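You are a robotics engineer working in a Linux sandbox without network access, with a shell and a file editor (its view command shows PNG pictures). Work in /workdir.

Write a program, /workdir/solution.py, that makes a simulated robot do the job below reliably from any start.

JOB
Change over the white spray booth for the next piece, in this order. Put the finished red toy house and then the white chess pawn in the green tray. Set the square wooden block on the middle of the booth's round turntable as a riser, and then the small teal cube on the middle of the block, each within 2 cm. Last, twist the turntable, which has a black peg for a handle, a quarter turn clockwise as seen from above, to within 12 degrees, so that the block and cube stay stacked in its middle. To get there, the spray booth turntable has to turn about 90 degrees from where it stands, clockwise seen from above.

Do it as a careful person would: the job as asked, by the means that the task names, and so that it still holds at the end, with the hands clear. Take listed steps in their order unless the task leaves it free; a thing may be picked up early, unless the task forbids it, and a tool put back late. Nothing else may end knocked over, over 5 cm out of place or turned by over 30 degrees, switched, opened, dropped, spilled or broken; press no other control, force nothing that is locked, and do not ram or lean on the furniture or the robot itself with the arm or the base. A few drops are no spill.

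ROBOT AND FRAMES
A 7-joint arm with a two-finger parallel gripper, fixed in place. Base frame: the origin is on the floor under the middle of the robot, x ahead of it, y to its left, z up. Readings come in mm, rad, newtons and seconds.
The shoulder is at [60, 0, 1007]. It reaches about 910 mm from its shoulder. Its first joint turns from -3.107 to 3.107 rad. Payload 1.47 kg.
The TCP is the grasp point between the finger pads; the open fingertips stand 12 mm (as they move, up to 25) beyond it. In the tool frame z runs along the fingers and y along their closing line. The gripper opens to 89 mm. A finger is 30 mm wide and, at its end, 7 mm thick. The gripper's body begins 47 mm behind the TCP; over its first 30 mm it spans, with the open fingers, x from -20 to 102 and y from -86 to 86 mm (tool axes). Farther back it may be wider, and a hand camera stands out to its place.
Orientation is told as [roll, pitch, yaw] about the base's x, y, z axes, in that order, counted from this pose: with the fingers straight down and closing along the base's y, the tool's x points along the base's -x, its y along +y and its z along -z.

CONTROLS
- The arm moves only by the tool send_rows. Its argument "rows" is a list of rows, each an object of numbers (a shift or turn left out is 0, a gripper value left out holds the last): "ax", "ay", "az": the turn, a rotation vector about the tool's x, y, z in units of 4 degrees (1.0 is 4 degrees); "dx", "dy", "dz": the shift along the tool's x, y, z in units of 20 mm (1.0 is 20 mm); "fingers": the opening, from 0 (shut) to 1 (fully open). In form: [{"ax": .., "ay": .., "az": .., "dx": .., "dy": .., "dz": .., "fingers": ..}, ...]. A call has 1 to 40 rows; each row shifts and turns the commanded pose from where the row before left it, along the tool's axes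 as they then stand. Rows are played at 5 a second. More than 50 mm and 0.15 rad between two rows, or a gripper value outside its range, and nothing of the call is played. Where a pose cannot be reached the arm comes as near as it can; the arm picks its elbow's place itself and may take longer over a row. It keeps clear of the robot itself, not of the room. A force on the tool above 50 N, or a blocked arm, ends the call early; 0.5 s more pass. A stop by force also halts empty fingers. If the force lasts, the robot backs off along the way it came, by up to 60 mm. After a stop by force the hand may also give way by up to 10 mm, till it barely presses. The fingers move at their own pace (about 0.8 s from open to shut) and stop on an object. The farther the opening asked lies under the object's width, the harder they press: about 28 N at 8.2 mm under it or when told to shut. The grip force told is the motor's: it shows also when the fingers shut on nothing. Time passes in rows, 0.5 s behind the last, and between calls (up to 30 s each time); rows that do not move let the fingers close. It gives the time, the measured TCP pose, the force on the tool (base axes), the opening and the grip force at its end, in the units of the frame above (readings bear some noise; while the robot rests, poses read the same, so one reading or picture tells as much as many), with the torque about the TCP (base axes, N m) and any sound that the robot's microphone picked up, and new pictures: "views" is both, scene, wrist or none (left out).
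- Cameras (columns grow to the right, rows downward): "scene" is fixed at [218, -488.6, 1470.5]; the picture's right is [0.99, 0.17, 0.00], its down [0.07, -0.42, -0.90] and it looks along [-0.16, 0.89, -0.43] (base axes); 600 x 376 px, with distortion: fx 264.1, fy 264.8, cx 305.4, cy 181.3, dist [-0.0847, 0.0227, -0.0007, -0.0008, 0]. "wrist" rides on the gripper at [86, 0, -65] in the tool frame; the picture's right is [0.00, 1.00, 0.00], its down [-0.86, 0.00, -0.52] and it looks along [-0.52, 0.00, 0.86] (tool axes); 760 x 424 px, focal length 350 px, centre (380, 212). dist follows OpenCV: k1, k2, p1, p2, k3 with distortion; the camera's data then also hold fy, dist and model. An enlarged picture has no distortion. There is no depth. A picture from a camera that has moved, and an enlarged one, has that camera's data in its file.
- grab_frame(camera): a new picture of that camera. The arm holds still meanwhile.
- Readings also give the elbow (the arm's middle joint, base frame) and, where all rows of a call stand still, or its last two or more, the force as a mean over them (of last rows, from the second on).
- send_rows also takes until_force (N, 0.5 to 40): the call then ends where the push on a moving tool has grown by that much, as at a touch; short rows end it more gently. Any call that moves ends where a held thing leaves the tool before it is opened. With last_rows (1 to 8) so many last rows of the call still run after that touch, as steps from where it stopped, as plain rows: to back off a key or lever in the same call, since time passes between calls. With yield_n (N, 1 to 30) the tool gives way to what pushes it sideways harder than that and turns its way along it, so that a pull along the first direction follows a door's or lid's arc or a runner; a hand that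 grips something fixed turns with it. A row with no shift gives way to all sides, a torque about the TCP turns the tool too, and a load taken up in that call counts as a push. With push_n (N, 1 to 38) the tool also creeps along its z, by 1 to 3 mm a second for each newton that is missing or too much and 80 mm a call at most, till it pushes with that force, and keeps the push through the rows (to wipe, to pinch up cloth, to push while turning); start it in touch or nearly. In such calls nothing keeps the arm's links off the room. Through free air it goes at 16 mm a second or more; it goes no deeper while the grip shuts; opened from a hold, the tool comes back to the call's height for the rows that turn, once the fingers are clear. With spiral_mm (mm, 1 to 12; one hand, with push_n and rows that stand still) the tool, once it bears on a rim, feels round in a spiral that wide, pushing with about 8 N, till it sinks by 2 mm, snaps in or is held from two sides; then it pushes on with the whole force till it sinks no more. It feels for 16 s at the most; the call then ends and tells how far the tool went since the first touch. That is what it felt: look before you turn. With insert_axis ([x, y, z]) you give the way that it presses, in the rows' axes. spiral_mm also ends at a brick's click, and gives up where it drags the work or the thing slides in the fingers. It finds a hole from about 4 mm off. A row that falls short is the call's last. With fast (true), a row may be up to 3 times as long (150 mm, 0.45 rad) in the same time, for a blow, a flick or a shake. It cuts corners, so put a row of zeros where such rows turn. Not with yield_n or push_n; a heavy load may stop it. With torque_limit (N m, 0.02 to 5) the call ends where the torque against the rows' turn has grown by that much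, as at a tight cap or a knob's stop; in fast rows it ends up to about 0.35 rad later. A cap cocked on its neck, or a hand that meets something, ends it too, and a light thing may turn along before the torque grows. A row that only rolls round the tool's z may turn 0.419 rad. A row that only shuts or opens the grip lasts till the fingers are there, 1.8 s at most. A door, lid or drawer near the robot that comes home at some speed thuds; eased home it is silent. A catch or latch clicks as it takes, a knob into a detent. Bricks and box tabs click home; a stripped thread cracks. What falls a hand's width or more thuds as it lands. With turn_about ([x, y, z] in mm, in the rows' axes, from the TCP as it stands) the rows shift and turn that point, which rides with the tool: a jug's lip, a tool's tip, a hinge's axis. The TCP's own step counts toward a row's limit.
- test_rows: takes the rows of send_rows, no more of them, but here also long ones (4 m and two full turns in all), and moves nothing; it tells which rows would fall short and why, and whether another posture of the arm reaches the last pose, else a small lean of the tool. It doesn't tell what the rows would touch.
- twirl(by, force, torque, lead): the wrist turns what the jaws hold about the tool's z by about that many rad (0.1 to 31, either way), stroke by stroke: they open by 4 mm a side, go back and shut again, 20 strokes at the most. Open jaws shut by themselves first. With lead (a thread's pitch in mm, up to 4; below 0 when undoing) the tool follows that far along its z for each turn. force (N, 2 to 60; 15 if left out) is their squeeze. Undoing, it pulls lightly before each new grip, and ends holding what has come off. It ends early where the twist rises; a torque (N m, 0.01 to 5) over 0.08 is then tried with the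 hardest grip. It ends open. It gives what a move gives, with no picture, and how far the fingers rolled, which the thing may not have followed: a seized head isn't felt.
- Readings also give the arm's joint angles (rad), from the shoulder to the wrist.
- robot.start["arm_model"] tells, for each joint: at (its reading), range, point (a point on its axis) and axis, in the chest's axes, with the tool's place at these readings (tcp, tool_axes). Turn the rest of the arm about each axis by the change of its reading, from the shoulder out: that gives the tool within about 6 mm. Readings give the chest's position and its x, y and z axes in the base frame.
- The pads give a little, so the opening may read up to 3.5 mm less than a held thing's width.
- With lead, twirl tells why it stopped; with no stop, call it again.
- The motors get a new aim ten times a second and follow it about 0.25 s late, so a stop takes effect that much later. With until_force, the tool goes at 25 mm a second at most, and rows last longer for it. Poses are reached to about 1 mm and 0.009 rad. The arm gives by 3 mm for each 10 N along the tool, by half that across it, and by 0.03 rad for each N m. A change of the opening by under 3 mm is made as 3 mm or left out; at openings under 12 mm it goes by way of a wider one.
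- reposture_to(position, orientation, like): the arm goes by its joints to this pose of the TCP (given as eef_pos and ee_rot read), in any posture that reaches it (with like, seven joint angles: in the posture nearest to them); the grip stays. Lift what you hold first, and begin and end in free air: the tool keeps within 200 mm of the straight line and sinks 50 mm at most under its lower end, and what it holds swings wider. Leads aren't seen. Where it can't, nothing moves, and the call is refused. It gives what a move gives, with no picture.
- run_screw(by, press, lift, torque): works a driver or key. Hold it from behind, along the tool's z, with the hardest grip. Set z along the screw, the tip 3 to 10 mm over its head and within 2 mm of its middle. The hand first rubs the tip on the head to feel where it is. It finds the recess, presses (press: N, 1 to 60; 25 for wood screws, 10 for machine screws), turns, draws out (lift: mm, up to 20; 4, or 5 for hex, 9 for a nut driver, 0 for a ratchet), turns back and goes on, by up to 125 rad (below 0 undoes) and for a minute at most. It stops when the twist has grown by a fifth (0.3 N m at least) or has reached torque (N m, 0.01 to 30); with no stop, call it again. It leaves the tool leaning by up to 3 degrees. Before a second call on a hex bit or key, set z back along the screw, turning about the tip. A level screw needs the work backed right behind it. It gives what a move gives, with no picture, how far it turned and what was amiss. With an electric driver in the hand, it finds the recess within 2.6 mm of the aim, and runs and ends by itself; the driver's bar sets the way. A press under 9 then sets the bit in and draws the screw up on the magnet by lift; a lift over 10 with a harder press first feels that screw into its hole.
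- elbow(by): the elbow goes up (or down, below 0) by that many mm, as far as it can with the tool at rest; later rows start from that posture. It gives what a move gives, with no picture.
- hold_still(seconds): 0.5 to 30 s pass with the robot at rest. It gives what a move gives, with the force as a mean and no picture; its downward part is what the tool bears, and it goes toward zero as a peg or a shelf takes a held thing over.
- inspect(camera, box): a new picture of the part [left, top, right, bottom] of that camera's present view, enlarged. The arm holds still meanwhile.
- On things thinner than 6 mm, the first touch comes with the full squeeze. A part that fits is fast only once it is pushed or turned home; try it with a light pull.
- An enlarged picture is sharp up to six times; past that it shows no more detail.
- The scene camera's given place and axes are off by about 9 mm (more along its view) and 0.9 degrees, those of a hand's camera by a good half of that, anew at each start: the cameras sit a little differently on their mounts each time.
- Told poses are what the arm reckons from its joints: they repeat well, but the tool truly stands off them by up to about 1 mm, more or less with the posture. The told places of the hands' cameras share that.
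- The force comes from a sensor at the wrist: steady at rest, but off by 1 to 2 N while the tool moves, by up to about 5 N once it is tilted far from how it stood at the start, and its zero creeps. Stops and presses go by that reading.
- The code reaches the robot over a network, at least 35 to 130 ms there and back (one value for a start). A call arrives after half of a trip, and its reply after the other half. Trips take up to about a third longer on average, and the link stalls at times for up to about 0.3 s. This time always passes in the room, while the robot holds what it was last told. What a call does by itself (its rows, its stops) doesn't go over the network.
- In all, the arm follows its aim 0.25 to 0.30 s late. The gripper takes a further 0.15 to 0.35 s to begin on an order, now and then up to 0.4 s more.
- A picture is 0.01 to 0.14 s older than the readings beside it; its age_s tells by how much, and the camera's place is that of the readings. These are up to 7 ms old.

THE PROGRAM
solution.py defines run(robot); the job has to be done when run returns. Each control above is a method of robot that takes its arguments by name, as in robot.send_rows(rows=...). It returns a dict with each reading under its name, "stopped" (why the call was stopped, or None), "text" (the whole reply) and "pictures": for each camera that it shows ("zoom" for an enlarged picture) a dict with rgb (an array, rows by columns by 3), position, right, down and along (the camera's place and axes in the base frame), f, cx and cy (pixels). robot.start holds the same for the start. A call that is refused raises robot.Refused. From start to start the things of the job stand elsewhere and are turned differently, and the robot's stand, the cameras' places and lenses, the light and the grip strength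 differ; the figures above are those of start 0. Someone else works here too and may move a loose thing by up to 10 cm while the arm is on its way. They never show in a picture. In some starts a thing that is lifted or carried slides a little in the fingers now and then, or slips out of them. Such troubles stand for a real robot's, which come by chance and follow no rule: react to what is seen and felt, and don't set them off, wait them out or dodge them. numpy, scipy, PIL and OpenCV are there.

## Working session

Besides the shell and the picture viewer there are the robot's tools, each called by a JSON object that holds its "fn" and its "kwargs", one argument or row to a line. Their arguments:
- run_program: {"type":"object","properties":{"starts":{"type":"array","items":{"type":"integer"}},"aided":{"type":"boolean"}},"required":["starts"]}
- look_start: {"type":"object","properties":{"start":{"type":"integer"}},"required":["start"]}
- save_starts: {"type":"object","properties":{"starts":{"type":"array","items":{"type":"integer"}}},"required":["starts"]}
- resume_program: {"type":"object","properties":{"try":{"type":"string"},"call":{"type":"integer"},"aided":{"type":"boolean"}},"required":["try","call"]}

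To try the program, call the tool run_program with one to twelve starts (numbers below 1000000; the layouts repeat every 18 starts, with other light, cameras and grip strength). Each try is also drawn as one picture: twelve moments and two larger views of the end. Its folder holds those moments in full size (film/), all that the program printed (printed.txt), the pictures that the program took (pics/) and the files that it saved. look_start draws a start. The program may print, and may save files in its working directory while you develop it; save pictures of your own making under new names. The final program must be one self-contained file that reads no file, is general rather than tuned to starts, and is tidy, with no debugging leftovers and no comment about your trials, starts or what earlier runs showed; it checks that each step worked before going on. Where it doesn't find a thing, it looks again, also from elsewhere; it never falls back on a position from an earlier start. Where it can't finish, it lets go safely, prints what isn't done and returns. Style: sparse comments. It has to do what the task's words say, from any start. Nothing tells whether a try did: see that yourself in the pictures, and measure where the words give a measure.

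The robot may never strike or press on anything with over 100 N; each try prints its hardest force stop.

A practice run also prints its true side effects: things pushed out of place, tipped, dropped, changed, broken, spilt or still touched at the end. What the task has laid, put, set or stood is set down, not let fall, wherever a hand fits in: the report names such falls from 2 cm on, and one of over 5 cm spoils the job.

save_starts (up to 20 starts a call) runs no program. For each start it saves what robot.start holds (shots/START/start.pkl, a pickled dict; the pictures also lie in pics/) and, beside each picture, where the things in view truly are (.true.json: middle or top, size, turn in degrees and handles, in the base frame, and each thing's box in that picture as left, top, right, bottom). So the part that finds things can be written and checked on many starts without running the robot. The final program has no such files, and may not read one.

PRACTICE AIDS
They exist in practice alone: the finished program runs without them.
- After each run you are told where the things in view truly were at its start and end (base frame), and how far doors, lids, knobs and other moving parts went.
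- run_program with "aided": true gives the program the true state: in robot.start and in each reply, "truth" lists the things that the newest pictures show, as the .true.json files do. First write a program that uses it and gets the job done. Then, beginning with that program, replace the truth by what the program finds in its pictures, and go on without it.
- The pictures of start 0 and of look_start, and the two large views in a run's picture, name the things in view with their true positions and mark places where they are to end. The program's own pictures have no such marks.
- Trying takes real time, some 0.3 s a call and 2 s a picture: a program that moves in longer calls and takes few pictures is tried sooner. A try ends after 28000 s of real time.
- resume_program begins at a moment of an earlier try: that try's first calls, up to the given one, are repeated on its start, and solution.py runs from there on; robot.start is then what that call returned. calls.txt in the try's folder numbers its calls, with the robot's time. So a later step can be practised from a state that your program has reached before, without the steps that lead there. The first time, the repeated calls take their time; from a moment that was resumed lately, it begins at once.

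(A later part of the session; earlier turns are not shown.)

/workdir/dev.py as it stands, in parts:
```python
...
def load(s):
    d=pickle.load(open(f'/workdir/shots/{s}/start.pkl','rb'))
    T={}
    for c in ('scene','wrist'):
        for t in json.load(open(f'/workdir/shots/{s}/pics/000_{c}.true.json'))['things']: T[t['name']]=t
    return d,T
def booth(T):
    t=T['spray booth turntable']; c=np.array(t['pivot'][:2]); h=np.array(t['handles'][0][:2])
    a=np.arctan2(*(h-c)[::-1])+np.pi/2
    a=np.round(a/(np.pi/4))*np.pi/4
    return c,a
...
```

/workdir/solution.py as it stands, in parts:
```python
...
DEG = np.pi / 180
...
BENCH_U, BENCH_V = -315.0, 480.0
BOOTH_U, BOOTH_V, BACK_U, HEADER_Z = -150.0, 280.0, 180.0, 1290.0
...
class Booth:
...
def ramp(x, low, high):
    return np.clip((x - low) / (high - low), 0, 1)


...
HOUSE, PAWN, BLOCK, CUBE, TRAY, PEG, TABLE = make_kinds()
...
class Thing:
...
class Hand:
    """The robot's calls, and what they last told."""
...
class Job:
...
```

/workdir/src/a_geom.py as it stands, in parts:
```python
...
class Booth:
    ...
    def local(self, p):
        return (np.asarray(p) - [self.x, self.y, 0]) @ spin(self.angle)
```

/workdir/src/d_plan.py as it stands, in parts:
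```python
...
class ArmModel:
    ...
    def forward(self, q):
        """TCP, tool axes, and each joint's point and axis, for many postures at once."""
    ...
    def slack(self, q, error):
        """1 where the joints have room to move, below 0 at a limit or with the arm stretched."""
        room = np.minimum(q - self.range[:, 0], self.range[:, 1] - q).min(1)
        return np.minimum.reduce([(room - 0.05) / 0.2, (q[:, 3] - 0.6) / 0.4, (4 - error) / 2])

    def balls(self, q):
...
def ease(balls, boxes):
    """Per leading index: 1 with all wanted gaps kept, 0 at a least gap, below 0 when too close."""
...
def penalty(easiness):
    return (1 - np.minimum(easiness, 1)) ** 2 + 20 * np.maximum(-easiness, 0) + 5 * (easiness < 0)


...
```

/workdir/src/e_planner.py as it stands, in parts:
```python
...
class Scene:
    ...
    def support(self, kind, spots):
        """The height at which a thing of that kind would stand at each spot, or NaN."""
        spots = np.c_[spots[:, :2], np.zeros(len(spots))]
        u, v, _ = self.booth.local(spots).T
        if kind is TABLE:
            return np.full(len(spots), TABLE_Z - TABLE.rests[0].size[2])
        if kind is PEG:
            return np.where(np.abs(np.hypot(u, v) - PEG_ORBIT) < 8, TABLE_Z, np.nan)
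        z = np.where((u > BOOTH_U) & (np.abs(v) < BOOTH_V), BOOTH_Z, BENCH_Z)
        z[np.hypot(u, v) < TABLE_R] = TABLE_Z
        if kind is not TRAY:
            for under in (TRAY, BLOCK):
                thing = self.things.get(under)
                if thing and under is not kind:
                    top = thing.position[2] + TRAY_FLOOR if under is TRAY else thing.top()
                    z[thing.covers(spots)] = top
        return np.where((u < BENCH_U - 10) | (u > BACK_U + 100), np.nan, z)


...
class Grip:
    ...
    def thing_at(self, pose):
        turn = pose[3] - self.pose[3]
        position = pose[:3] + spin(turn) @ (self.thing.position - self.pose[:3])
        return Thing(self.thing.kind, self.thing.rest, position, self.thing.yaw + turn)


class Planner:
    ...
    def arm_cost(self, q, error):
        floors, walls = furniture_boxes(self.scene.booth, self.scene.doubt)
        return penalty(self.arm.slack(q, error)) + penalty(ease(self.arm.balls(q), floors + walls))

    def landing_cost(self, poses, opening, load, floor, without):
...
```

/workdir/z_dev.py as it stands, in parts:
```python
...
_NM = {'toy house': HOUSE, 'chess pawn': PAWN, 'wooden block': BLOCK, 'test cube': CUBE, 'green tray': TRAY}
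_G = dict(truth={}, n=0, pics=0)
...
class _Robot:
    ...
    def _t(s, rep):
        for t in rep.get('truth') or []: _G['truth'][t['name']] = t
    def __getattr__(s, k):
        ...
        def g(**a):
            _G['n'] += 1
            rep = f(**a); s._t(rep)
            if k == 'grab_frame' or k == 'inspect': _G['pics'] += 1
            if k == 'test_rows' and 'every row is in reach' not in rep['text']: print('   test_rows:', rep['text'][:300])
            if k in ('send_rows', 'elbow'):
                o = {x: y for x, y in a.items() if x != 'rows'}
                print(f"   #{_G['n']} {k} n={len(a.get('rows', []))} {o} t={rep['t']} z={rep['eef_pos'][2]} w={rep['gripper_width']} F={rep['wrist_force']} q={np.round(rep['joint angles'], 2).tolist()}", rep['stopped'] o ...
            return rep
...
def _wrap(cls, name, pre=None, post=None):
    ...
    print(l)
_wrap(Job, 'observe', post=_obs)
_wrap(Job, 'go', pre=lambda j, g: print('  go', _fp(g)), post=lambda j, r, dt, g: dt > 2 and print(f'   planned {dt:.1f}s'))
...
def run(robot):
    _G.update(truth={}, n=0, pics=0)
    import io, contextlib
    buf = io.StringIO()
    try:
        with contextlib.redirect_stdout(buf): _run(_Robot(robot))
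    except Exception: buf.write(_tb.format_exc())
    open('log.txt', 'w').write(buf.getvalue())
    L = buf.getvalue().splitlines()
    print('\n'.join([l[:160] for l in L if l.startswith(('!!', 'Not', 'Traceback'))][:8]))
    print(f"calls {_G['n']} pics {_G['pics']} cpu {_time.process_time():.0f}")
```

```bash
cd /workdir && ls runs/011_start13 && head -90 runs/011_start13/log.txt | cut -c1-330
```

```text
calls.txt
film
film.png
log.txt
pics
printed.txt
solution.py
  go [-154.  -35. 1094.] h13 t40
   #2 send_rows n=28 {} t=6.6 z=1095.0 w=88.8 F=[0.0, 0.2, 0.4] q=[0.02, -0.52, 0.19, 2.46, 0.21, 0.51, -0.15] 
  pic1 15.7s | house 0.97 [-53  53 930] e[-3.  -2.6] 1 | peg 1.00 [ -4 -89 930] e[-5.1  1.3] | block 0.71 [-257  210  900] e[-1.3 -3.1] 1 | turntable 0.67 [  0   0 920] e[-1.9  0.2]
   #5 elbow n=0 {'by': 200} t=24.2 z=1094.9 w=88.8 F=[0.1, 0.2, 0.1] q=[0.02, -0.53, 0.19, 2.46, 0.21, 0.51, -0.15] 
  go [-332.   82. 1094.] h41 t50
   #7 send_rows n=9 {} t=26.8 z=1094.3 w=88.8 F=[-0.1, -0.2, 0.0] q=[0.5, -1.12, 0.2, 2.86, 0.41, 0.54, -0.29] 
  pic2 9.6s | tray 0.62 [-179  402  900] e[ 2.3 15.9] -0 | block 0.98 [-256  210  900] e[-1.7 -3.3] 1 | pawn 0.55 [-317  530  900] e[-117.7  759.3] | turntable 0.79 [  0   0 920] e[-2.8 -0.2] | cube 0.88 [-244   84  900] e[-1.  -1.5] -2 | house 0.99 [-51  55 930] e[-2.6 -0.8] -1
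   #10 elbow n=0 {'by': 200} t=38.3 z=1094.4 w=88.8 F=[0.2, 0.0, -0.2] q=[0.5, -1.12, 0.2, 2.86, 0.41, 0.54, -0.29] 
SURVEY Booth(x=np.float64(657.1876273955833), y=np.float64(149.74443066239886), angle=0.021406074739029928) 1.2264777384880199 goal -182.71600263711008 shifts 2 [-3.9 -1.   3. ]
PICK house
  grip [-59.  56. 962.] h-2 t40 w32 o58 cost 0.07 0.2s
  go [ -59.   56. 1024.] h-2 t40
   #12 send_rows n=12 {} t=41.8 z=1024.6 w=88.8 F=[0.6, -0.4, 0.3] q=[-0.94, -0.17, 1.31, 2.2, -0.31, 0.36, 0.69] 
  pic3 1.4s | house 0.91 [-48  56 930] e[-0.3 -0.2] -0 | peg 0.87 [  0 -84 930] e[-1.5  6.1] | turntable 0.52 [  0   0 920] e[-3.3 -0.3]
   #15 send_rows n=1 {} t=45.6 z=1024.5 w=57.9 F=[0.1, -0.2, -0.2] q=[-0.93, -0.17, 1.31, 2.2, -0.31, 0.36, 0.69] 
   #16 send_rows n=1 {} t=46.5 z=1015.2 w=57.9 F=[0.3, -0.4, -0.2] q=[-1.01, -0.16, 1.38, 2.21, -0.37, 0.33, 0.73] 
   #17 send_rows n=11 {'until_force': 7} t=49.3 z=962.2 w=57.9 F=[0.5, 0.3, -0.2] q=[-1.45, -0.22, 1.81, 2.28, -0.32, 0.18, 0.74] 
   #18 send_rows n=1 {} t=51.3 z=961.9 w=32.0 F=[0.1, -0.2, 0.3] q=[-1.45, -0.22, 1.81, 2.27, -0.32, 0.18, 0.74] 
   #19 send_rows n=7 {} t=53.3 z=1024.6 w=32.0 F=[0.1, 0.1, -0.5] q=[-0.95, -0.14, 1.32, 2.18, -0.37, 0.37, 0.72] 
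PLACE house
FIND tray
  go [-249.  307. 1019.] h52 t40
   #21 send_rows n=21 {} t=58.4 z=1019.9 w=32.0 F=[0.3, -0.2, 0.0] q=[0.3, -0.1, 0.64, 2.29, 0.2, 0.24, -0.16] 
  pic4 5.1s | tray 0.53 [-176  392  900] e[-0.5  3.6] -0 | block 0.66 [-181  257  900] e[70.5 39.7] 26
  go [-186.  371.  997.] h5 t40
   #25 send_rows n=11 {} t=67.4 z=997.4 w=32.0 F=[0.2, 0.3, 0.3] q=[0.52, 0.42, 0.66, 1.67, -1.06, 0.98, 1.54] 
  pic5 3.8s | block 0.49 [-174  259  900] e[76.8 42.5] 25
   #28 send_rows n=12 {'until_force': 5} t=75.3 z=951.1 w=32.0 F=[0.6, -0.4, -0.4] q=[0.51, 0.48, 0.66, 1.71, -1.16, 0.94, 1.65] 
   #29 send_rows n=24 {'until_force': 4} t=79.4 z=936.1 w=32.0 F=[0.3, -0.1, 0.5] q=[0.52, 0.5, 0.64, 1.72, -1.19, 0.92, 1.67] stopped in row 18: the force on the tool changed by as much as was asked; the commanded pose now lies on the row's line, as far along as the tool got
   #30 send_rows n=1 {} t=80.6 z=936.1 w=46.1 F=[0.1, -0.1, -0.5] q=[0.52, 0.5, 0.64, 1.72, -1.19, 0.92, 1.67] 
   #31 send_rows n=7 {} t=82.6 z=998.4 w=46.1 F=[0.4, 0.0, 0.0] q=[0.5, 0.43, 0.68, 1.67, -1.07, 0.99, 1.54] 
   #32 send_rows n=1 {} t=84.0 z=998.0 w=88.8 F=[0.5, -0.1, -0.3] q=[0.5, 0.43, 0.68, 1.66, -1.07, 0.99, 1.54] 
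  pic6 2.2s | house 0.98 [-177  371  903] e[-0. -1.] -0 | tray 0.66 [-177  387  900] e[-1.4 -1.1] 0
PICK pawn
  grip [-311.  530.  947.] h74 t20 w20 o46 cost 0.01 0.4s
  go [-311.  530. 1009.] h74 t20
   #36 send_rows n=13 {} t=90.9 z=1009.8 w=88.8 F=[0.6, 0.0, -0.1] q=[0.66, 0.88, 1.0, 1.05, -0.76, 1.19, 0.18] 
  pic7 3.6s
FIND pawn
  go [-350.  439. 1048.] h67 t30
   #40 send_rows n=5 {} t=97.3 z=1046.5 w=88.8 F=[0.5, -0.5, 0.2] q=[0.03, 0.42, 1.32, 1.82, -0.65, 0.74, 0.41] 
  pic8 4.2s | house 0.80 [-176  371  903] e[ 0.7 -1.6] -6 | pawn1 0.55 [-313  551  900] e[-111.9  777.5] 31
  grip [-314.  562.  932.] h93 t25 w30 o56 cost 0.02 0.2s
  go [-314.  562.  994.] h93 t25
   #44 send_rows n=7 {} t=105.0 z=994.0 w=88.8 F=[0.4, 0.2, -0.3] q=[0.66, 0.99, 1.06, 0.98, -0.74, 1.1, -0.19] 
  pic9 2.1s
FIND pawn
  go [-327.  451. 1016.] h82 t50
   #48 send_rows n=6 {} t=110.2 z=1016.6 w=88.8 F=[0.1, 0.0, -0.1] q=[-0.09, 0.6, 1.27, 2.02, -0.88, 0.17, 0.23] 
  pic10 3.3s | pawn1 0.50 [-304  543  900] e[-102.7  769.7] 25
  grip [-306.  519.  932.] h87 t35 w30 o56 cost 0.04 0.5s
  go [-306.  519.  994.] h87 t35
   #52 send_rows n=4 {} t=116.4 z=993.6 w=88.8 F=[0.5, -0.1, -0.4] q=[0.31, 0.84, 1.15, 1.5, -0.77, 0.7, -0.0] 
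  pic11 2.6s
FIND pawn
  go [-319.  443. 1016.] h82 t50
   #56 send_rows n=4 {} t=121.7 z=1016.8 w=88.8 F=[0.4, 0.3, -0.2] q=[-0.12, 0.59, 1.28, 2.03, -0.88, 0.17, 0.23] 
  pic12 3.8s | pawn1 0.45 [-301  543  900] e[-99.  769.1] 21
  grip [-299.  553.  932.] h83 t25 w30 o56 cost 0.01 0.2s
  go [-299.  553.  994.] h83 t25
   #60 send_rows n=6 {} t=128.6 z=994.3 w=88.8 F=[0.6, -0.3, 0.2] q=[0.64, 0.94, 1.0, 1.05, -0.75, 1.05, -0.01] 
  pic13 2.6s
FIND pawn
  go [-316.  443. 1016.] h81 t50
   #64 send_rows n=6 {} t=134.4 z=1016.3 w=88.8 F=[0.2, 0.1, -0.2] q=[-0.12, 0.59, 1.27, 2.03, -0.86, 0.16, 0.22] 
  pic14 3.7s
  go [-422.  495. 1080.] h21 t50
   #68 send_rows n=10 {} t=142.6 z=1080.3 w=88.8 F=[0.1, -0.2, 0.1] q=[0.97, 0.41, 0.73, 1.54, -1.19, 1.22, 1.63] 
  pic15 2.8s | house 0.79 [-178  371  903] e[-1.3 -1. ] -7 | tray 0.71 [-180  388  900] e[-4.5  0.2] 1
  go [-277.  303. 1085.] h35 t40
   #72 send_rows n=9 {} t=149.0 z=1084.3 w=88.8 F=[-0.2, 0.3, -0.3] q=[0.58, -0.22, 0.41, 2.2, -0.32, 0.51, 0.61] 
  pic16 9.2s | house 0.79 [-179  370  903] e[-1.8 -2.4] 3 | tray 0.54 [-176  394  900] e[-0.9  5.8] 0 | block 0.93 [-252  215  900] e[-0.4 -1.6] 1 | pawn 0.60 [-267  520  900] e[-65.8 746. ]
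!! SETBACK pick the pawn was not seen well
PICK pawn
  grip [-270.  516.  947.] h59 t20 w20 o46 cost 0.04 0.5s
  go [-270.  516. 1009.] h59 t20
   #76 send_rows n=10 {} t=163.2 z=1008.9 w=88.8 F=[0.3, 0.0, -0.2] q=[0.86, 0.73, 0.48, 1.06, -0.4, 1.08, 0.26] 
  pic17 4.9s | house 0.44 [-179  371  903] e[-2.  -1.4] 66 | pawn 0.53 [-259  519  900] e[-56.9 745.8]
   #79 send_rows n=1 {} t=171.3 z=1008.1 w=46.1 F=[0.3, -0.2, -0.1] q=[0.86, 0.73, 0.48, 1.07, -0.4, 1.08, 0.26] 
   #80 send_rows n=2 {} t=172.3 z=1002.0 w=46.1 F=[0.1, 0.0, -0.1] q=[0.85, 0.75, 0.48, 1.05, -0.4, 1.07, 0.25] 
   #81 send_rows n=11 {'until_force': 7} t=175.1 z=946.0 w=46.1 F=[0.1, 0.0, 0.0] q=[0.83, 0.76, 0.46, 1.19, -0.42, 0.93, 0.27] 
   #82 send_rows n=1 {} t=176.7 z=946.3 w=0.0 F=[0.1, -0.2, -0.4] q=[0.83, 0.76, 0.46, 1.19, -0.42, 0.92, 0.27] 
   #83 send_rows n=1 {} t=178.3 z=946.3 w=46.1 F=[0.1, -0.1, -0.5] q=[0.83, 0.76, 0.46, 1.19, -0.42, 0.93, 0.27] 
   #84 send_rows n=7 {} t=180.5 z=1008.9 w=46.1 F=[0.3, -0.3, -0.1] q=[0.86, 0.74, 0.47, 1.04, -0.39, 1.09, 0.23] 
   #85 send_rows n=1 {} t=182.1 z=1009.1 w=88.8 F=[0.1, -0.2, -0.7] q=[0.86, 0.74, 0.47, 1.03, -0.39, 1.09, 0.23] 
  pic18 4.8s | pawn 0.57 [-252  519  900] e[-49.9 745.1]
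FIND pawn
  go [-300.  427. 1048.] h62 t30
   #89 send_rows n=4 {} t=189.5 z=1046.9 w=88.8 F=[0.0, 0.2, 0.0] q=[0.5, 0.22, 0.66, 1.79, -0.23, 0.65, 0.15] 
  pic19 2.5s | house 0.84 [-177  371  903] e[-0.2 -1.7] -5 | tray 0.66 [-175  387  900] e[-0.  -1.2] -0
```

View /workdir/runs/011_start13/film.png

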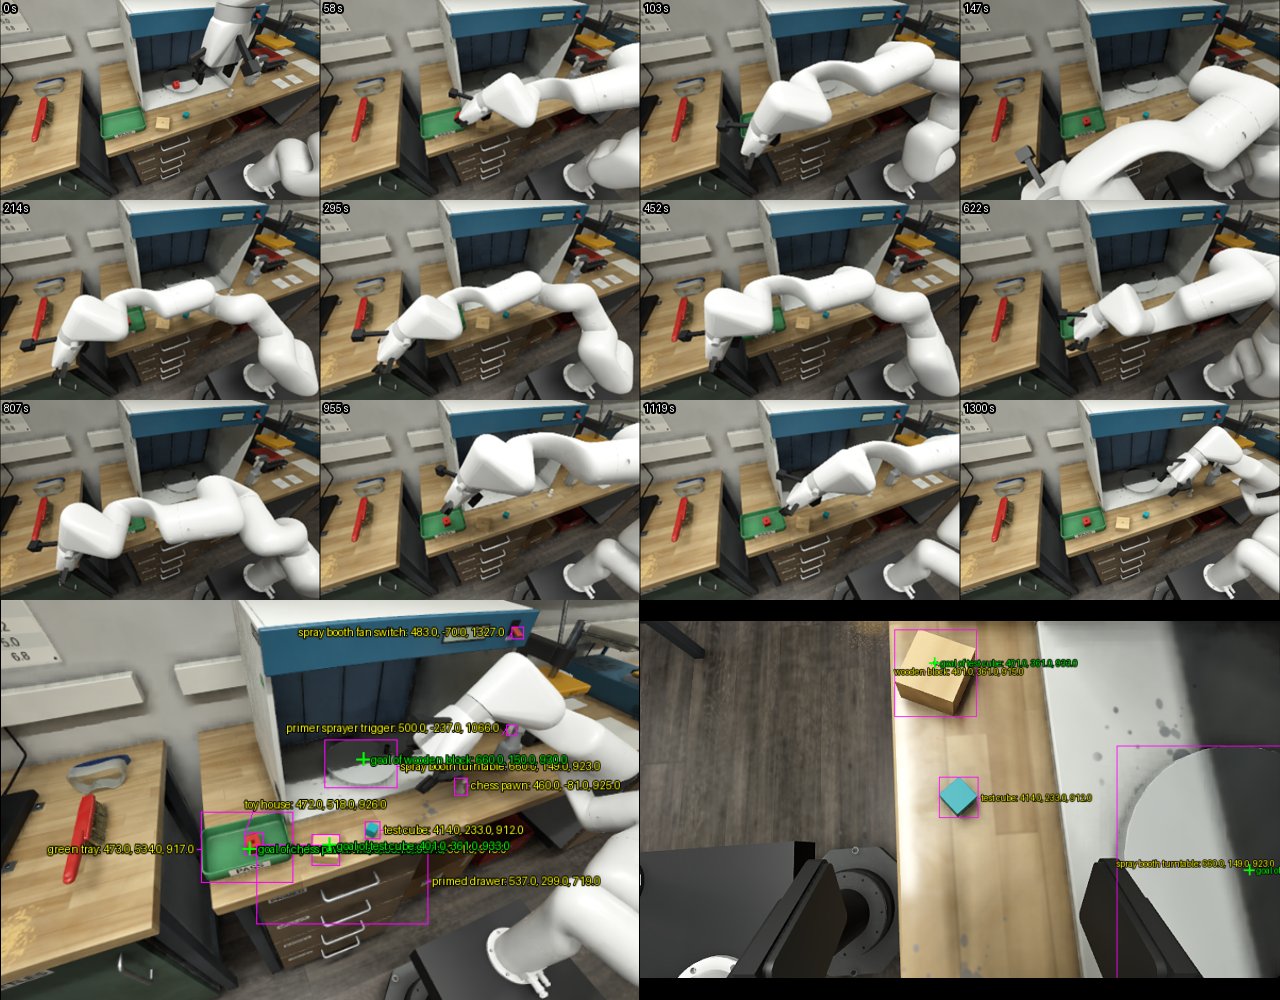

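```bash
cd /workdir && python3 - <<'EOF'
p='z_dev.py'; s=open(p).read()
s=s.replace("_wrap(Job, 'observe', post=_obs)",'''import pickle as _pk, copy as _cp
CHEAT = __CHEAT__
_real_picture = Hand.picture
def _picture(h):
    _G['fresh'] = set()
    pic = _real_picture(h); j = _G['job']
    ser = lambda t: (t.kind.name, t.kind.rests.index(t.rest), t.position.copy(), t.yaw)
    _G['data'].append(dict(n=_G['pics'], pic={k: v for k, v in pic.items() if k != 'rgb'}, position=h.position, axes=h.axes, width=h.width, pose=h.pose,
        held=h.grip and ser(h.grip.thing_at(h.pose)), truth=_cp.deepcopy(_G['truth']), fresh=set(_G['fresh']), booth=j.scene and (j.scene.booth.x, j.scene.booth.y, j.scene.booth.angle),
        things=j.scene and [ser(t) for t in j.scene.things.values()], lost=[k.name for k in j.lost], shifts=list(j.shifts)))
    return pic
Hand.picture = _picture
def _cheat(j):
    view = j.view(); T = _G['truth']; sc = j.scene; j.seen = set()
    if 'spray booth turntable' in T:
        t = T['spray booth turntable']; sc.booth = Booth(*t['pivot'][:2], sc.booth.angle); sc.doubt = 0.0
        sc.things[TABLE] = Thing(TABLE, TABLE.rests[0], np.array([*t['pivot'][:2], 920.]))
        if 'spray booth turntable' in _G['fresh']:
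            sc.things[PEG] = Thing(PEG, PEG.rests[0], np.array([*t['handles'][0][:2], 930.])); j.seen |= {TABLE, PEG}
    for n, k in _NM.items():
        if n in _G['fresh'] and not (j.hand.grip and j.hand.grip.thing.kind is k):
            t = T[n]; z = t['foot_top_z']
            if abs(z[1] - z[0] - k.rests[0].size[2]) > 4: print('!! TIPPED', t)
            sc.things[k] = Thing(k, k.rests[0], np.array([*t['centre'][:2], z[0]], float), t['yaw'] * DEG); j.seen.add(k)
    j.lost -= j.seen
    return view
if CHEAT: Job.observe = _cheat
_wrap(Job, 'observe', post=_obs)''')
s=s.replace("for t in rep.get('truth') or []: _G['truth'][t['name']] = t","for t in rep.get('truth') or []: _G['truth'][t['name']] = t; _G['fresh'].add(t['name'])")
s=s.replace("_G.update(truth={}, n=0, pics=0)\n","_G.update(truth={}, n=0, pics=0, fresh=set(), data=[])\n")
s=s.replace("            _G['n'] += 1\n","            _G['n'] += 1\n            if _G['n'] > 330: raise RuntimeError('too many calls')\n")
s=s.replace("    open('log.txt', 'w')","    _pk.dump(_G['data'], open('data.pkl', 'wb'))\n    open('log.txt', 'w')")
s=s.replace("            rep = f(**a); s._t(rep)\n","            rep = f(**a)\n            if k == 'grab_frame': _G['fresh'] = set()\n            s._t(rep)\n")
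open(p,'w').write(s)
p='src/d_plan.py'; s=open(p).read()
open(p,'w').write(s)
p='src/e_planner.py'; s=open(p).read()
s=s.replace('''        return penalty(self.arm.slack(q, error)) + penalty(ease(self.arm.balls(q), floors + walls))
''','''        straight_wrist = 0.3 * ramp(-np.abs(q[:, 5]), -0.55, -0.1)
        return (penalty(self.arm.slack(q, error)) + straight_wrist
                + penalty(ease(self.arm.balls(q), floors + walls)))
''')
s=s.replace("return np.where((u < BENCH_U - 10) | (u > BACK_U + 100), np.nan, z)","return np.where((u > BENCH_U - 10) & (u < BACK_U) & (v < BENCH_V), z, np.nan)")
open(p,'w').write(s)
EOF
cat > mk.sh <<'EOF'
#!/bin/bash
cd /workdir; cat src/[a-y]_*.py > solution.py
case "$1" in final) ;; cheat) sed 's/__CHEAT__/True/' z_dev.py >> solution.py;; *) sed 's/__CHEAT__/False/' z_dev.py >> solution.py;; esac
python3 -m py_compile solution.py
EOF
./mk.sh cheat
```

```text
(no output)
```

{"fn": "run_program", "kwargs": {
  "starts": [13,0],
  "aided": true
}}

```text
start 13: the program ran to its end; ended at 250 s after 228 calls; force stops 0; side effects: block is still touched; pressed on booth with the arm or base; picture: runs/012_start13/film.png
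truly, at the start (base frame, mm): toy house middle [608.0, 205.0, 952.0], turned 180.0 degrees; green tray middle [473.0, 534.0, 917.0], turned -92.0 degrees; chess pawn middle [460.0, -81.0, 925.0], turned 63.0 degrees; wooden block middle [401.0, 361.0, 915.0], turned -116.0 degrees; spray booth turntable top top [660.0, 150.0, 930.0], turned -90.0 degrees; test cube middle [414.0, 233.0, 912.0], turned 39.0 degrees; spray booth turntable middle [660.0, 149.0, 923.0], turned to 0.0 degrees (shut 0.0, open 360.0); spray booth fan switch middle [483.0, -70.0, 1327.0], turned to -0.0 degrees (shut 0.0, open 50.0)
truly, at the end (base frame, mm): toy house middle [473.0, 574.0, 926.0], turned -166.0 degrees; green tray middle [473.0, 534.0, 917.0], turned -92.0 degrees; chess pawn middle [472.0, 496.0, 915.0], turned -51.0 degrees; wooden block middle [652.0, 165.0, 1009.0], turned -122.0 degrees; spray booth turntable top top [660.0, 150.0, 930.0], turned -90.0 degrees; test cube middle [414.0, 233.0, 912.0], turned 39.0 degrees; spray booth turntable middle [660.0, 149.0, 923.0], turned to -0.1 degrees (shut 0.0, open 360.0); primed drawer middle [537.0, 299.0, 719.0], slid to 0.0 (shut 0.0, open 380.0); spray booth fan switch middle [483.0, -70.0, 1327.0], turned to -0.0 degrees (shut 0.0, open 50.0)
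truly, parts that move: spray booth turntable turns from 0 (shut) to 360 (open) degrees: 0 at the start, -0.1 to 0 on the way, -0.1 at the end; spray booth fan switch turns from 0 (shut) to 50 (open) degrees: -0 at the start, -0 to -0 on the way, -0 at the end; primed drawer slides from 0 (shut) to 380 (open) mm: 0 at the start, 0 to 0 on the way, 0 at the end; moulds drawer slides from 0 (shut) to 380 (open) mm: 0 at the start, 0 to 0 on the way, 0 at the end
!! SETBACK go the pawn slipped out
!! SETBACK place the scene has changed
!! SETBACK pick the pawn was missed
!! SETBACK pick the pawn was missed
!! SETBACK pick the pawn was missed
!! SETBACK pick the pawn was missed
!! SETBACK pick the pawn was missed
!! SETBACK pick the pawn was missed
calls 228 pics 30 cpu 6

start 0: the program ran to its end; ended at 205 s after 130 calls; force stops 0; side effects: none; picture: runs/012_start0/film.png
truly, at the start (base frame, mm): toy house middle [619.0, 312.0, 952.0], turned -70.0 degrees; green tray middle [227.0, 513.0, 917.0], turned -42.0 degrees; chess pawn middle [396.0, 202.0, 925.0], turned 64.0 degrees; wooden block middle [218.0, 296.0, 915.0], turned -174.0 degrees; spray booth turntable top top [573.0, 290.0, 930.0], turned -45.0 degrees; test cube middle [276.0, 185.0, 912.0], turned 125.0 degrees; spray booth turntable middle [574.0, 289.0, 923.0], turned to -0.0 degrees (shut 0.0, open 360.0); spray booth fan switch middle [603.0, 9.0, 1327.0], turned to -0.0 degrees (shut 0.0, open 50.0); primer sprayer trigger middle [689.0, -53.0, 1066.0], turned to -0.0 degrees (shut 0.0, open 20.0); primer sprayer middle [710.0, -74.0, 1006.0], turned -45.0 degrees
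truly, at the end (base frame, mm): wooden block middle [573.0, 290.0, 945.0], turned 91.0 degrees; spray booth turntable top top [573.0, 290.0, 930.0], turned -134.0 degrees; test cube middle [574.0, 289.0, 972.0], turned 91.0 degrees; spray booth turntable middle [572.0, 289.0, 923.0], turned to -89.1 degrees (shut 0.0, open 360.0); primed drawer middle [380.0, 309.0, 719.0], slid to 0.0 (shut 0.0, open 380.0); primer sprayer trigger middle [689.0, -53.0, 1066.0], turned to -0.0 degrees (shut 0.0, open 20.0); spray booth fan switch middle [603.0, 9.0, 1327.0], turned to -0.0 degrees (shut 0.0, open 50.0); primer sprayer middle [710.0, -74.0, 1006.0], turned -45.0 degrees
truly, parts that move: spray booth turntable turns from 0 (shut) to 360 (open) degrees: -0 at the start, -89.2 to -0 on the way, -89.1 at the end; spray booth fan switch turns from 0 (shut) to 50 (open) degrees: -0 at the start, -0 to -0 on the way, -0 at the end; primer sprayer trigger turns from 0 (shut) to 20 (open) degrees: -0 at the start, -0 to -0 on the way, -0 at the end; primed drawer slides from 0 (shut) to 380 (open) mm: 0 at the start, 0 to 0 on the way, 0 at the end; moulds drawer slides from 0 (shut) to 380 (open) mm: 0 at the start, 0 to 0 on the way, 0 at the end
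!! SETBACK go the cube slipped out
!! SETBACK place the scene has changed
calls 130 pics 21 cpu 5
```

```bash
cd /workdir && cut -c1-250 runs/012_start13/log.txt | sed -n '38,75p'; echo ...; cut -c1-330 runs/012_start13/log.txt | tail -42
```

```text
   #37 send_rows n=1 {} t=58.4 z=943.4 w=19.5 F=[0.2, -0.3, -0.2] q=[0.51, -0.42, -0.39, 2.65, -1.21, 0.92, 1.94] 
   #38 send_rows n=7 {} t=60.4 z=1005.7 w=19.5 F=[0.1, -0.3, -0.2] q=[0.52, -0.52, -0.34, 2.57, -1.09, 1.06, 1.76] 
PLACE pawn
FIND tray
  go [-203.  262. 1019.] h82 t40
   #40 send_rows n=37 {} t=64.8 z=1013.2 w=0.0 F=[0.5, 0.1, -0.1] q=[0.97, -0.63, -0.55, 2.67, -1.06, 0.47, 0.98] stopped in row 19: the held thing left the tool; the commanded pose is now the measured one
   #41 send_rows n=1 {} t=66.8 z=1013.1 w=88.8 F=[0.5, 0.1, -0.3] q=[0.97, -0.63, -0.55, 2.67, -1.06, 0.47, 0.98] 
!! SETBACK go the pawn slipped out
  go [-250.  302. 1039.] h52 t30
   #43 send_rows n=12 {} t=70.1 z=1038.6 w=88.8 F=[0.0, 0.0, 0.0] q=[1.78, -0.05, -0.85, 2.08, -0.07, 0.58, 0.05] 
  pic7 0.0s | turntable 0.00 [  0   0 920] e[0. 0.] | tray 0.00 [-186  384  900] e[0. 0.] 0 | peg 0.00 [  0 -90 930] e[0. 0.] | cube 0.00 [-246   83  900] e[0. 0.] 0 | pawn 0.00 [-284   18  887] e[0. 0.] | house 0.00 [-186  424  904] e[0. 0.] 0 | blo
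!! SETBACK place the scene has changed
PICK pawn
  grip [-287.   16.  935.] h31 t15 w20 o46 cost 0.08 0.3s
  go [-287.   16.  997.] h31 t15
   #47 send_rows n=12 {} t=74.6 z=996.1 w=88.8 F=[0.3, 0.2, 0.2] q=[1.27, -0.81, -0.65, 2.56, -0.58, 1.06, 0.41] 
  pic8 0.0s | turntable 0.00 [  0   0 920] e[0. 0.] | tray 0.00 [-186  384  900] e[0. 0.] 0 | peg 0.00 [  0 -90 930] e[0. 0.] | cube 0.00 [-246   83  900] e[0. 0.] 0 | pawn 0.00 [-284   18  887] e[0. 0.] | house 0.00 [-186  424  904] e[0. 0.] 0 | blo
   #50 send_rows n=1 {} t=77.3 z=996.4 w=45.6 F=[0.4, 0.3, 0.2] q=[1.27, -0.8, -0.65, 2.56, -0.58, 1.06, 0.41] 
   #51 send_rows n=1 {} t=78.1 z=988.6 w=45.6 F=[0.3, -0.2, 0.0] q=[1.26, -0.8, -0.66, 2.58, -0.58, 1.03, 0.42] 
   #52 send_rows n=11 {'until_force': 7} t=80.9 z=945.4 w=46.1 F=[-0.1, 0.0, 0.9] q=[1.25, -0.76, -0.72, 2.67, -0.64, 0.9, 0.43] stopped in row 11: the force on the tool changed by as much as was asked; the commanded pose now lies on the row's line, 
   #53 send_rows n=6 {} t=82.7 z=995.6 w=45.6 F=[0.3, -0.1, -0.3] q=[1.26, -0.81, -0.65, 2.56, -0.58, 1.06, 0.41] 
   #54 send_rows n=1 {} t=84.1 z=996.1 w=88.8 F=[0.1, 0.1, -0.3] q=[1.26, -0.8, -0.64, 2.56, -0.57, 1.06, 0.41] 
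  pic9 0.0s | turntable 0.00 [  0   0 920] e[0. 0.] | tray 0.00 [-186  384  900] e[0. 0.] 0 | peg 0.00 [  0 -90 930] e[0. 0.] | cube 0.00 [-246   83  900] e[0. 0.] 0 | pawn 0.00 [-284   18  887] e[0. 0.] | house 0.00 [-186  424  904] e[0. 0.] 0 | blo
FIND pawn
  go [-295.   12. 1055.] h28 t10
   #58 send_rows n=3 {} t=86.7 z=1054.8 w=88.8 F=[0.4, 0.0, -0.1] q=[1.29, -0.76, -0.57, 2.36, -0.46, 1.31, 0.42] 
  pic10 0.0s | turntable 0.00 [  0   0 920] e[0. 0.] | tray 0.00 [-186  384  900] e[0. 0.] 0 | peg 0.00 [  0 -90 930] e[0. 0.] | cube 0.00 [-246   83  900] e[0. 0.] 0 | pawn 0.00 [-284   18  887] e[0. 0.] | house 0.00 [-186  424  904] e[0. 0.] 0 | bl
!! SETBACK pick the pawn was missed
PICK pawn
  grip [-287.   16.  935.] h31 t15 w20 o46 cost 0.08 0.3s
  go [-287.   16.  997.] h31 t15
   #62 send_rows n=3 {} t=89.4 z=997.3 w=88.8 F=[0.8, 0.2, -0.2] q=[1.27, -0.8, -0.65, 2.55, -0.57, 1.06, 0.41] 
  pic11 0.0s | turntable 0.00 [  0   0 920] e[0. 0.] | tray 0.00 [-186  384  900] e[0. 0.] 0 | peg 0.00 [  0 -90 930] e[0. 0.] | cube 0.00 [-246   83  900] e[0. 0.] 0 | pawn 0.00 [-284   18  887] e[0. 0.] | house 0.00 [-186  424  904] e[0. 0.] 0 | bl
   #65 send_rows n=1 {} t=92.1 z=997.4 w=46.1 F=[0.7, 0.0, -0.2] q=[1.27, -0.8, -0.65, 2.56, -0.57, 1.07, 0.41] 
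   #66 send_rows n=1 {} t=92.9 z=988.8 w=46.1 F=[0.5, 0.1, 0.1] q=[1.26, -0.8, -0.66, 2.58, -0.58, 1.03, 0.42] 
   #67 send_rows n=11 {'until_force': 7} t=95.8 z=944.5 w=46.1 F=[0.4, 0.2, 0.3] q=[1.24, -0.76, -0.73, 2.68, -0.64, 0.89, 0.43] stopped in row 11: the force on the tool changed by as much as was asked; the commanded pose now lies on the row's line, 
   #68 send_rows n=6 {} t=97.6 z=997.0 w=46.1 F=[0.3, -0.2, -0.2] q=[1.26, -0.8, -0.65, 2.56, -0.57, 1.06, 0.41] 
   #69 send_rows n=1 {} t=99.0 z=996.8 w=88.8 F=[0.5, 0.1, -0.5] q=[1.26, -0.8, -0.65, 2.56, -0.57, 1.06, 0.41] 
...
!! SETBACK go the arm did not get there
PLACE block
  go [  -4.   -6. 1021.] h56 t45
   #198 send_rows n=2 {} t=233.4 z=1021.4 w=60.0 F=[0.1, -0.3, -0.6] q=[1.99, -1.0, -1.53, 1.96, -0.73, 0.65, -0.41] stopped in row 2: the arm was blocked (forearm on something outside); the commanded pose is now the measured one
   #200 send_rows n=2 {} t=234.4 z=1020.9 w=60.0 F=[0.4, -0.4, -0.7] q=[1.99, -1.0, -1.54, 1.95, -0.73, 0.65, -0.41] 
!! SETBACK go the arm did not get there
PLACE block
  go [  -4.   -6. 1021.] h56 t45
   #202 send_rows n=2 {} t=235.6 z=1020.8 w=60.0 F=[0.6, -0.5, -0.8] q=[1.99, -0.99, -1.54, 1.96, -0.73, 0.65, -0.42] stopped in row 2: the arm was blocked (forearm on something outside); the commanded pose is now the measured one
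   #204 send_rows n=2 {} t=237.0 z=1022.1 w=60.0 F=[0.5, -0.3, -0.7] q=[1.99, -0.99, -1.54, 1.96, -0.72, 0.64, -0.42] stopped in row 2: the arm was blocked (forearm on something outside); the commanded pose is now the measured one
!! SETBACK go the arm did not get there
PLACE block
  go [  -4.   -6. 1021.] h56 t45
   #206 send_rows n=2 {} t=238.1 z=1022.5 w=60.0 F=[0.1, -0.4, -0.8] q=[1.99, -0.99, -1.54, 1.95, -0.72, 0.64, -0.42] 
   #208 send_rows n=2 {} t=239.2 z=1020.9 w=60.0 F=[0.1, -0.2, -1.0] q=[1.99, -0.98, -1.54, 1.95, -0.71, 0.65, -0.42] stopped in row 2: the arm was blocked (forearm on something outside); the commanded pose is now the measured one
!! SETBACK go the arm did not get there
PLACE block
  go [  -4.   -6. 1021.] h56 t45
   #210 send_rows n=2 {} t=240.3 z=1021.5 w=60.0 F=[0.8, -0.3, -0.5] q=[1.99, -0.99, -1.54, 1.95, -0.71, 0.65, -0.43] 
   #212 send_rows n=2 {} t=241.4 z=1021.1 w=60.0 F=[0.3, -0.5, -0.8] q=[1.99, -0.98, -1.54, 1.96, -0.71, 0.64, -0.43] stopped in row 2: the arm was blocked (forearm on something outside); the commanded pose is now the measured one
!! SETBACK go the arm did not get there
PLACE block
  go [  -4.   -6. 1021.] h56 t45
   #214 send_rows n=2 {} t=242.5 z=1023.2 w=60.0 F=[0.4, -0.4, -0.6] q=[1.99, -0.98, -1.54, 1.95, -0.71, 0.64, -0.43] 
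   #216 send_rows n=2 {} t=243.4 z=1021.5 w=60.0 F=[0.5, -0.3, -0.4] q=[1.99, -0.98, -1.54, 1.95, -0.7, 0.64, -0.43] stopped in row 2: the arm was blocked (forearm on something outside); the commanded pose is now the measured one
!! SETBACK go the arm did not get there
PLACE block
  go [  -4.   -6. 1021.] h56 t45
   #218 send_rows n=2 {} t=244.5 z=1021.5 w=60.0 F=[0.6, -0.3, -0.6] q=[1.99, -0.98, -1.55, 1.95, -0.7, 0.64, -0.43] 
   #220 send_rows n=1 {} t=245.7 z=1021.8 w=60.0 F=[0.4, -0.5, -0.6] q=[1.99, -0.98, -1.54, 1.96, -0.7, 0.64, -0.44] stopped in row 1: the arm was blocked (forearm on something outside); the commanded pose is now the measured one
!! SETBACK go the arm did not get there
PLACE block
  go [  -4.   -6. 1021.] h56 t45
   #222 send_rows n=2 {} t=246.8 z=1023.3 w=60.0 F=[0.3, -0.5, -0.7] q=[1.99, -0.98, -1.54, 1.95, -0.7, 0.63, -0.44] 
   #224 send_rows n=1 {} t=247.8 z=1021.5 w=60.0 F=[0.4, -0.3, -0.7] q=[1.99, -0.97, -1.55, 1.96, -0.7, 0.63, -0.43] stopped in row 1: the arm was blocked (forearm on something outside); the commanded pose is now the measured one
!! SETBACK go the arm did not get there
PLACE block
  go [  -4.   -6. 1021.] h56 t45
   #226 send_rows n=1 {} t=248.6 z=1022.3 w=60.0 F=[0.1, -0.3, -0.7] q=[1.99, -0.97, -1.55, 1.95, -0.69, 0.63, -0.44] 
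   #228 send_rows n=1 {} t=249.7 z=1022.6 w=60.0 F=[0.3, -0.3, -0.5] q=[1.99, -0.97, -1.55, 1.96, -0.69, 0.62, -0.44] stopped in row 1: the arm was blocked (forearm on something outside); the commanded pose is now the measured one
!! SETBACK go the arm did not get there
Not finished: the arm did not get there ['block', 'cube', 'peg']
```

View /workdir/runs/012_start13/film.png

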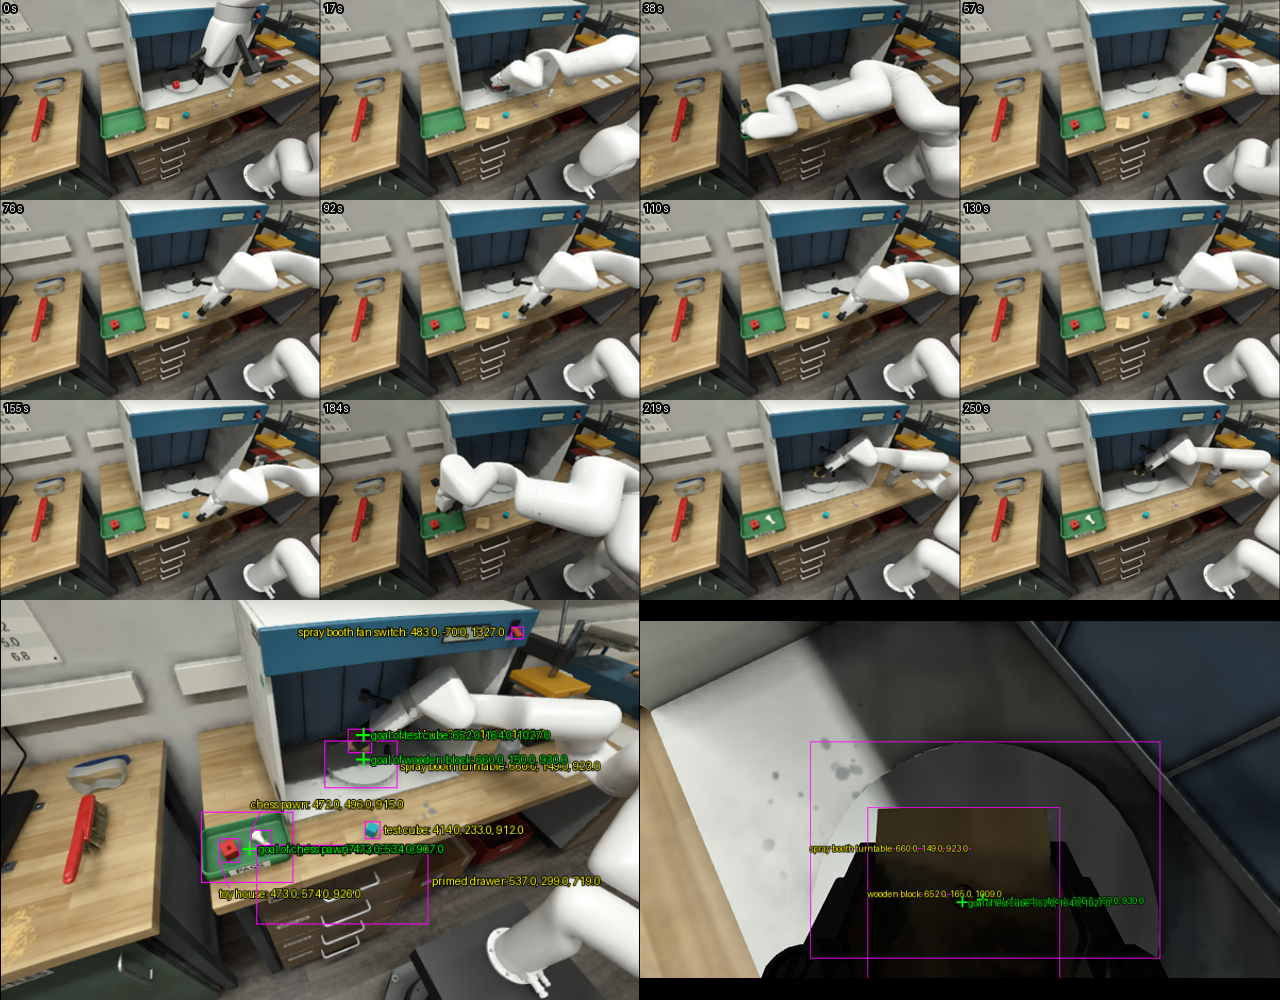

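```bash
cd /workdir && grep -n -A14 "PICK block" runs/012_start13/log.txt | cut -c1-260; grep -A6 -m1 "PLACE block" runs/012_start13/log.txt | cut -c1-260; cat > t6.py <<'EOF'
from dev import *;import glob,sys
exec(''.join(open(f).read() for f in sorted(glob.glob('src/[a-y]_*.py'))))
np.set_printoptions(suppress=True,precision=1,linewidth=170)
EOF
python3 - <<'EOF'
exec(open('/workdir/t6.py').read())
d,T=load(13);A=ArmModel(d);b=Booth(660,150,0)
q=np.array([[1.99,-1.0,-1.53,1.96,-0.73,0.65,-0.41]])
B=A.balls(q)[0];print(np.c_[b.local(B[:,:3]),B[:,3]])
t,R,P,ax=A.forward(q);print(b.local(P[0]),ax[0].round(2))
print(d['arm_model'])
EOF
grep -n "slipped" -B4 -A8 runs/012_start0/log.txt | cut -c1-300
```

```text
171:PICK block
172-  grip [-262.  205.  929.] h64 t45 w60 o86 cost 0.38 0.2s
173-  go [-262.  205.  991.] h64 t45
174-   #162 send_rows n=11 {} t=203.0 z=990.0 w=88.8 F=[0.2, -0.3, -0.5] q=[1.86, -0.59, -1.19, 2.55, -0.92, 0.17, 0.27] 
175-  pic30 0.0s | turntable 0.00 [  0   0 920] e[0. 0.] | tray 0.00 [-186  384  900] e[0. 0.] 0 | peg 0.00 [  0 -90 930] e[0. 0.] | cube 0.00 [-246   83  900] e[0. 0.] 0 | pawn 0.00 [-187  346  890] e[0. 0.] | house 0.00 [-186  424  904] e[0. 0.] 0 | block 0.
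176-   #165 send_rows n=1 {} t=205.0 z=983.0 w=88.8 F=[0.1, 0.0, 0.0] q=[1.86, -0.57, -1.22, 2.56, -0.92, 0.14, 0.27] 
177-   #166 send_rows n=11 {'until_force': 7} t=207.8 z=928.5 w=88.8 F=[0.4, -0.1, 0.1] q=[2.05, -0.35, -1.49, 2.6, -0.89, -0.14, 0.26] 
178-   #167 send_rows n=1 {} t=209.7 z=928.4 w=60.0 F=[0.7, -0.4, -0.3] q=[2.05, -0.35, -1.49, 2.6, -0.9, -0.13, 0.25] 
179-   #168 send_rows n=7 {} t=211.7 z=991.8 w=60.0 F=[0.1, -0.3, -0.7] q=[1.87, -0.61, -1.2, 2.54, -0.94, 0.2, 0.27] 
180-PLACE block
181-  go [  -4.   -6. 1021.] h56 t45
182-   #170 send_rows n=17 {} t=215.9 z=1015.9 w=60.0 F=[0.6, -0.1, -0.8] q=[1.96, -1.02, -1.52, 1.99, -0.79, 0.65, -0.35] stopped in row 17: the arm was blocked; the commanded pose is now the measured one
183-   #172 send_rows n=2 {} t=216.9 z=1017.4 w=60.0 F=[0.3, -0.2, -0.7] q=[1.97, -1.02, -1.52, 1.99, -0.79, 0.65, -0.36] stopped in row 2: the arm was blocked; the commanded pose is now the measured one
184-!! SETBACK go the arm did not get there
185-PLACE block
PLACE block
  go [  -4.   -6. 1021.] h56 t45
   #170 send_rows n=17 {} t=215.9 z=1015.9 w=60.0 F=[0.6, -0.1, -0.8] q=[1.96, -1.02, -1.52, 1.99, -0.79, 0.65, -0.35] stopped in row 17: the arm was blocked; the commanded pose is now the measured one
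   #172 send_rows n=2 {} t=216.9 z=1017.4 w=60.0 F=[0.3, -0.2, -0.7] q=[1.97, -1.02, -1.52, 1.99, -0.79, 0.65, -0.36] stopped in row 2: the arm was blocked; the commanded pose is now the measured one
!! SETBACK go the arm did not get there
PLACE block
  go [  -4.   -6. 1021.] h56 t45
[[-108.3 -136.2 1198.6   53. ]
 [ -82.6  -94.1 1149.    44. ]
 [-133.7 -148.3 1173.    50. ]
 [-120.8 -127.3 1148.2   48. ]
 [-174.9 -142.4 1154.5   46. ]
 [-143.3 -178.5 1140.3   46. ]
 [-461.1 -336.4 1196.5   62. ]
 [-443.1 -369.7 1137.6   62. ]
 [-400.9 -349.4 1180.6   62. ]
 [-197.9 -198.2 1156.9   52. ]
 [-236.8 -236.  1166.5   52. ]
 [-275.6 -273.7 1176.    52. ]
 [-314.5 -311.5 1185.6   52. ]]
[[-599.9 -150.2 1007. ]
 [-599.9 -150.2 1007. ]
 [-499.6 -375.4 1165.3]
 [-452.1 -353.1 1167.1]
 [-159.1 -160.5 1147.4]
 [-159.1 -160.5 1147.4]
 [ -71.5  -76.  1127.7]] [[ 0.   0.   1. ]
 [-0.9 -0.4  0. ]
 [ 0.3 -0.8  0.5]
 [-0.3  0.5  0.8]
 [ 0.7  0.7 -0.2]
 [-0.6  0.7  0.3]
 [ 0.4  0.6 -0.7]]
{'at': [0.81315, -0.27594, -0.01798, 1.52402, -0.00524, 1.89351, -2.34729], 'range': [[-3.05433, 3.05433], [-2.02458, 2.05949], [-3.05433, 3.05433], [-0.05236, 3.15905], [-3.05433, 3.05433], [-1.65806, 3.10669], [-3.05433, 3.05433]], 'point': [[60.0, 0.0, 0.0], [60.0, 0.0, 0.0], [5.1, -58.0, 281.9], [40.5, -22.0, 296.2], [251.3, 191.9, 478.3], [251.3, 191.9, 478.3], [304.6, 246.1, 381.3]], 'axis': [[0.0, 0.0, 1.0], [-0.7264, 0.6872, 0.0], [-0.1872, -0.1979, 0.9622], [-0.7144, 0.6998, 0.0049], [0.6648, 0.6764, 0.317], [-0.7132, 0.7009, 0.0], [-0.0001, -0.0001, -1.0]], 'slides': [False, False, False, False, False, False, False], 'tcp': [304.5, 246.1, 231.5], 'tool_axes': [[-1.0, 0.0003, 0.0001], [0.0003, 1.0, -0.0001], [-0.0001, -0.0001, -1.0]]}
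84-FIND block
85-  go [-105.  -27. 1016.] h14 t40
86-   #83 send_rows n=18 {} t=134.7 z=999.2 w=0.0 F=[-0.6, -0.4, -1.0] q=[-1.5, 1.55, 1.96, 2.51, -0.64, 1.21, -0.84] stopped in row 6: the held thing left the tool; the commanded pose is now the measured one
87-   #84 send_rows n=1 {} t=136.6 z=999.3 w=88.7 F=[-0.5, -0.7, -1.1] q=[-1.5, 1.55, 1.96, 2.51, -0.64, 1.21, -0.84] 
88:!! SETBACK go the cube slipped out
89-  go [-115.  -30.  996.] h14 t50
90-   #86 send_rows n=9 {} t=139.1 z=996.6 w=88.7 F=[-1.0, -0.1, 0.0] q=[-1.48, 1.14, 1.77, 2.46, -1.05, 0.48, -0.12] 
91-  pic14 0.0s | block 0.00 [  0   0 930] e[0. 0.] 0 | peg 0.00 [ -1 -90 930] e[0. 0.] | tray 0.00 [-85 403 900] e[0. 0.] 0 | house 0.00 [-85 423 904] e[0. 0.] 0 | turntable 0.00 [  0   0 920] e[0. 0.] | cube 0.00 [-236  125  900] e[0. 0.] 0 | pawn 0.00 [-106  361  904] e[0. 0.]
92-!! SETBACK place the scene has changed
93-PICK cube
94-  grip [-240.  136.  930.] h-70 t55 w25 o51 cost 0.37 0.2s
95-  go [-240.  136.  992.] h-70 t55
96-   #90 send_rows n=16 {} t=144.7 z=992.2 w=88.7 F=[0.8, -0.1, 0.2] q=[-1.27, 0.54, 2.68, 2.61, -1.09, 1.6, 2.26] 
```

```bash
cd /workdir && ls runs/012_start13/film runs/012_start13/pics | head -50
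```

```text
runs/012_start13/film:
00_0s.png
01_17s.png
02_38s.png
03_57s.png
04_76s.png
05_92s.png
06_110s.png
07_130s.png
08_155s.png
09_184s.png
10_219s.png
11_250s.png

runs/012_start13/pics:
000_scene.json
000_scene.png
000_wrist.json
000_wrist.png
005_wrist.json
005_wrist.png
011_wrist.json
011_wrist.png
022_wrist.json
022_wrist.png
027_wrist.json
027_wrist.png
036_wrist.json
036_wrist.png
041_wrist.json
041_wrist.png
056_wrist.json
056_wrist.png
061_wrist.json
061_wrist.png
069_wrist.json
069_wrist.png
074_wrist.json
074_wrist.png
078_wrist.json
078_wrist.png
087_wrist.json
087_wrist.png
091_wrist.json
091_wrist.png
096_wrist.json
096_wrist.png
104_wrist.json
104_wrist.png
109_wrist.json
```

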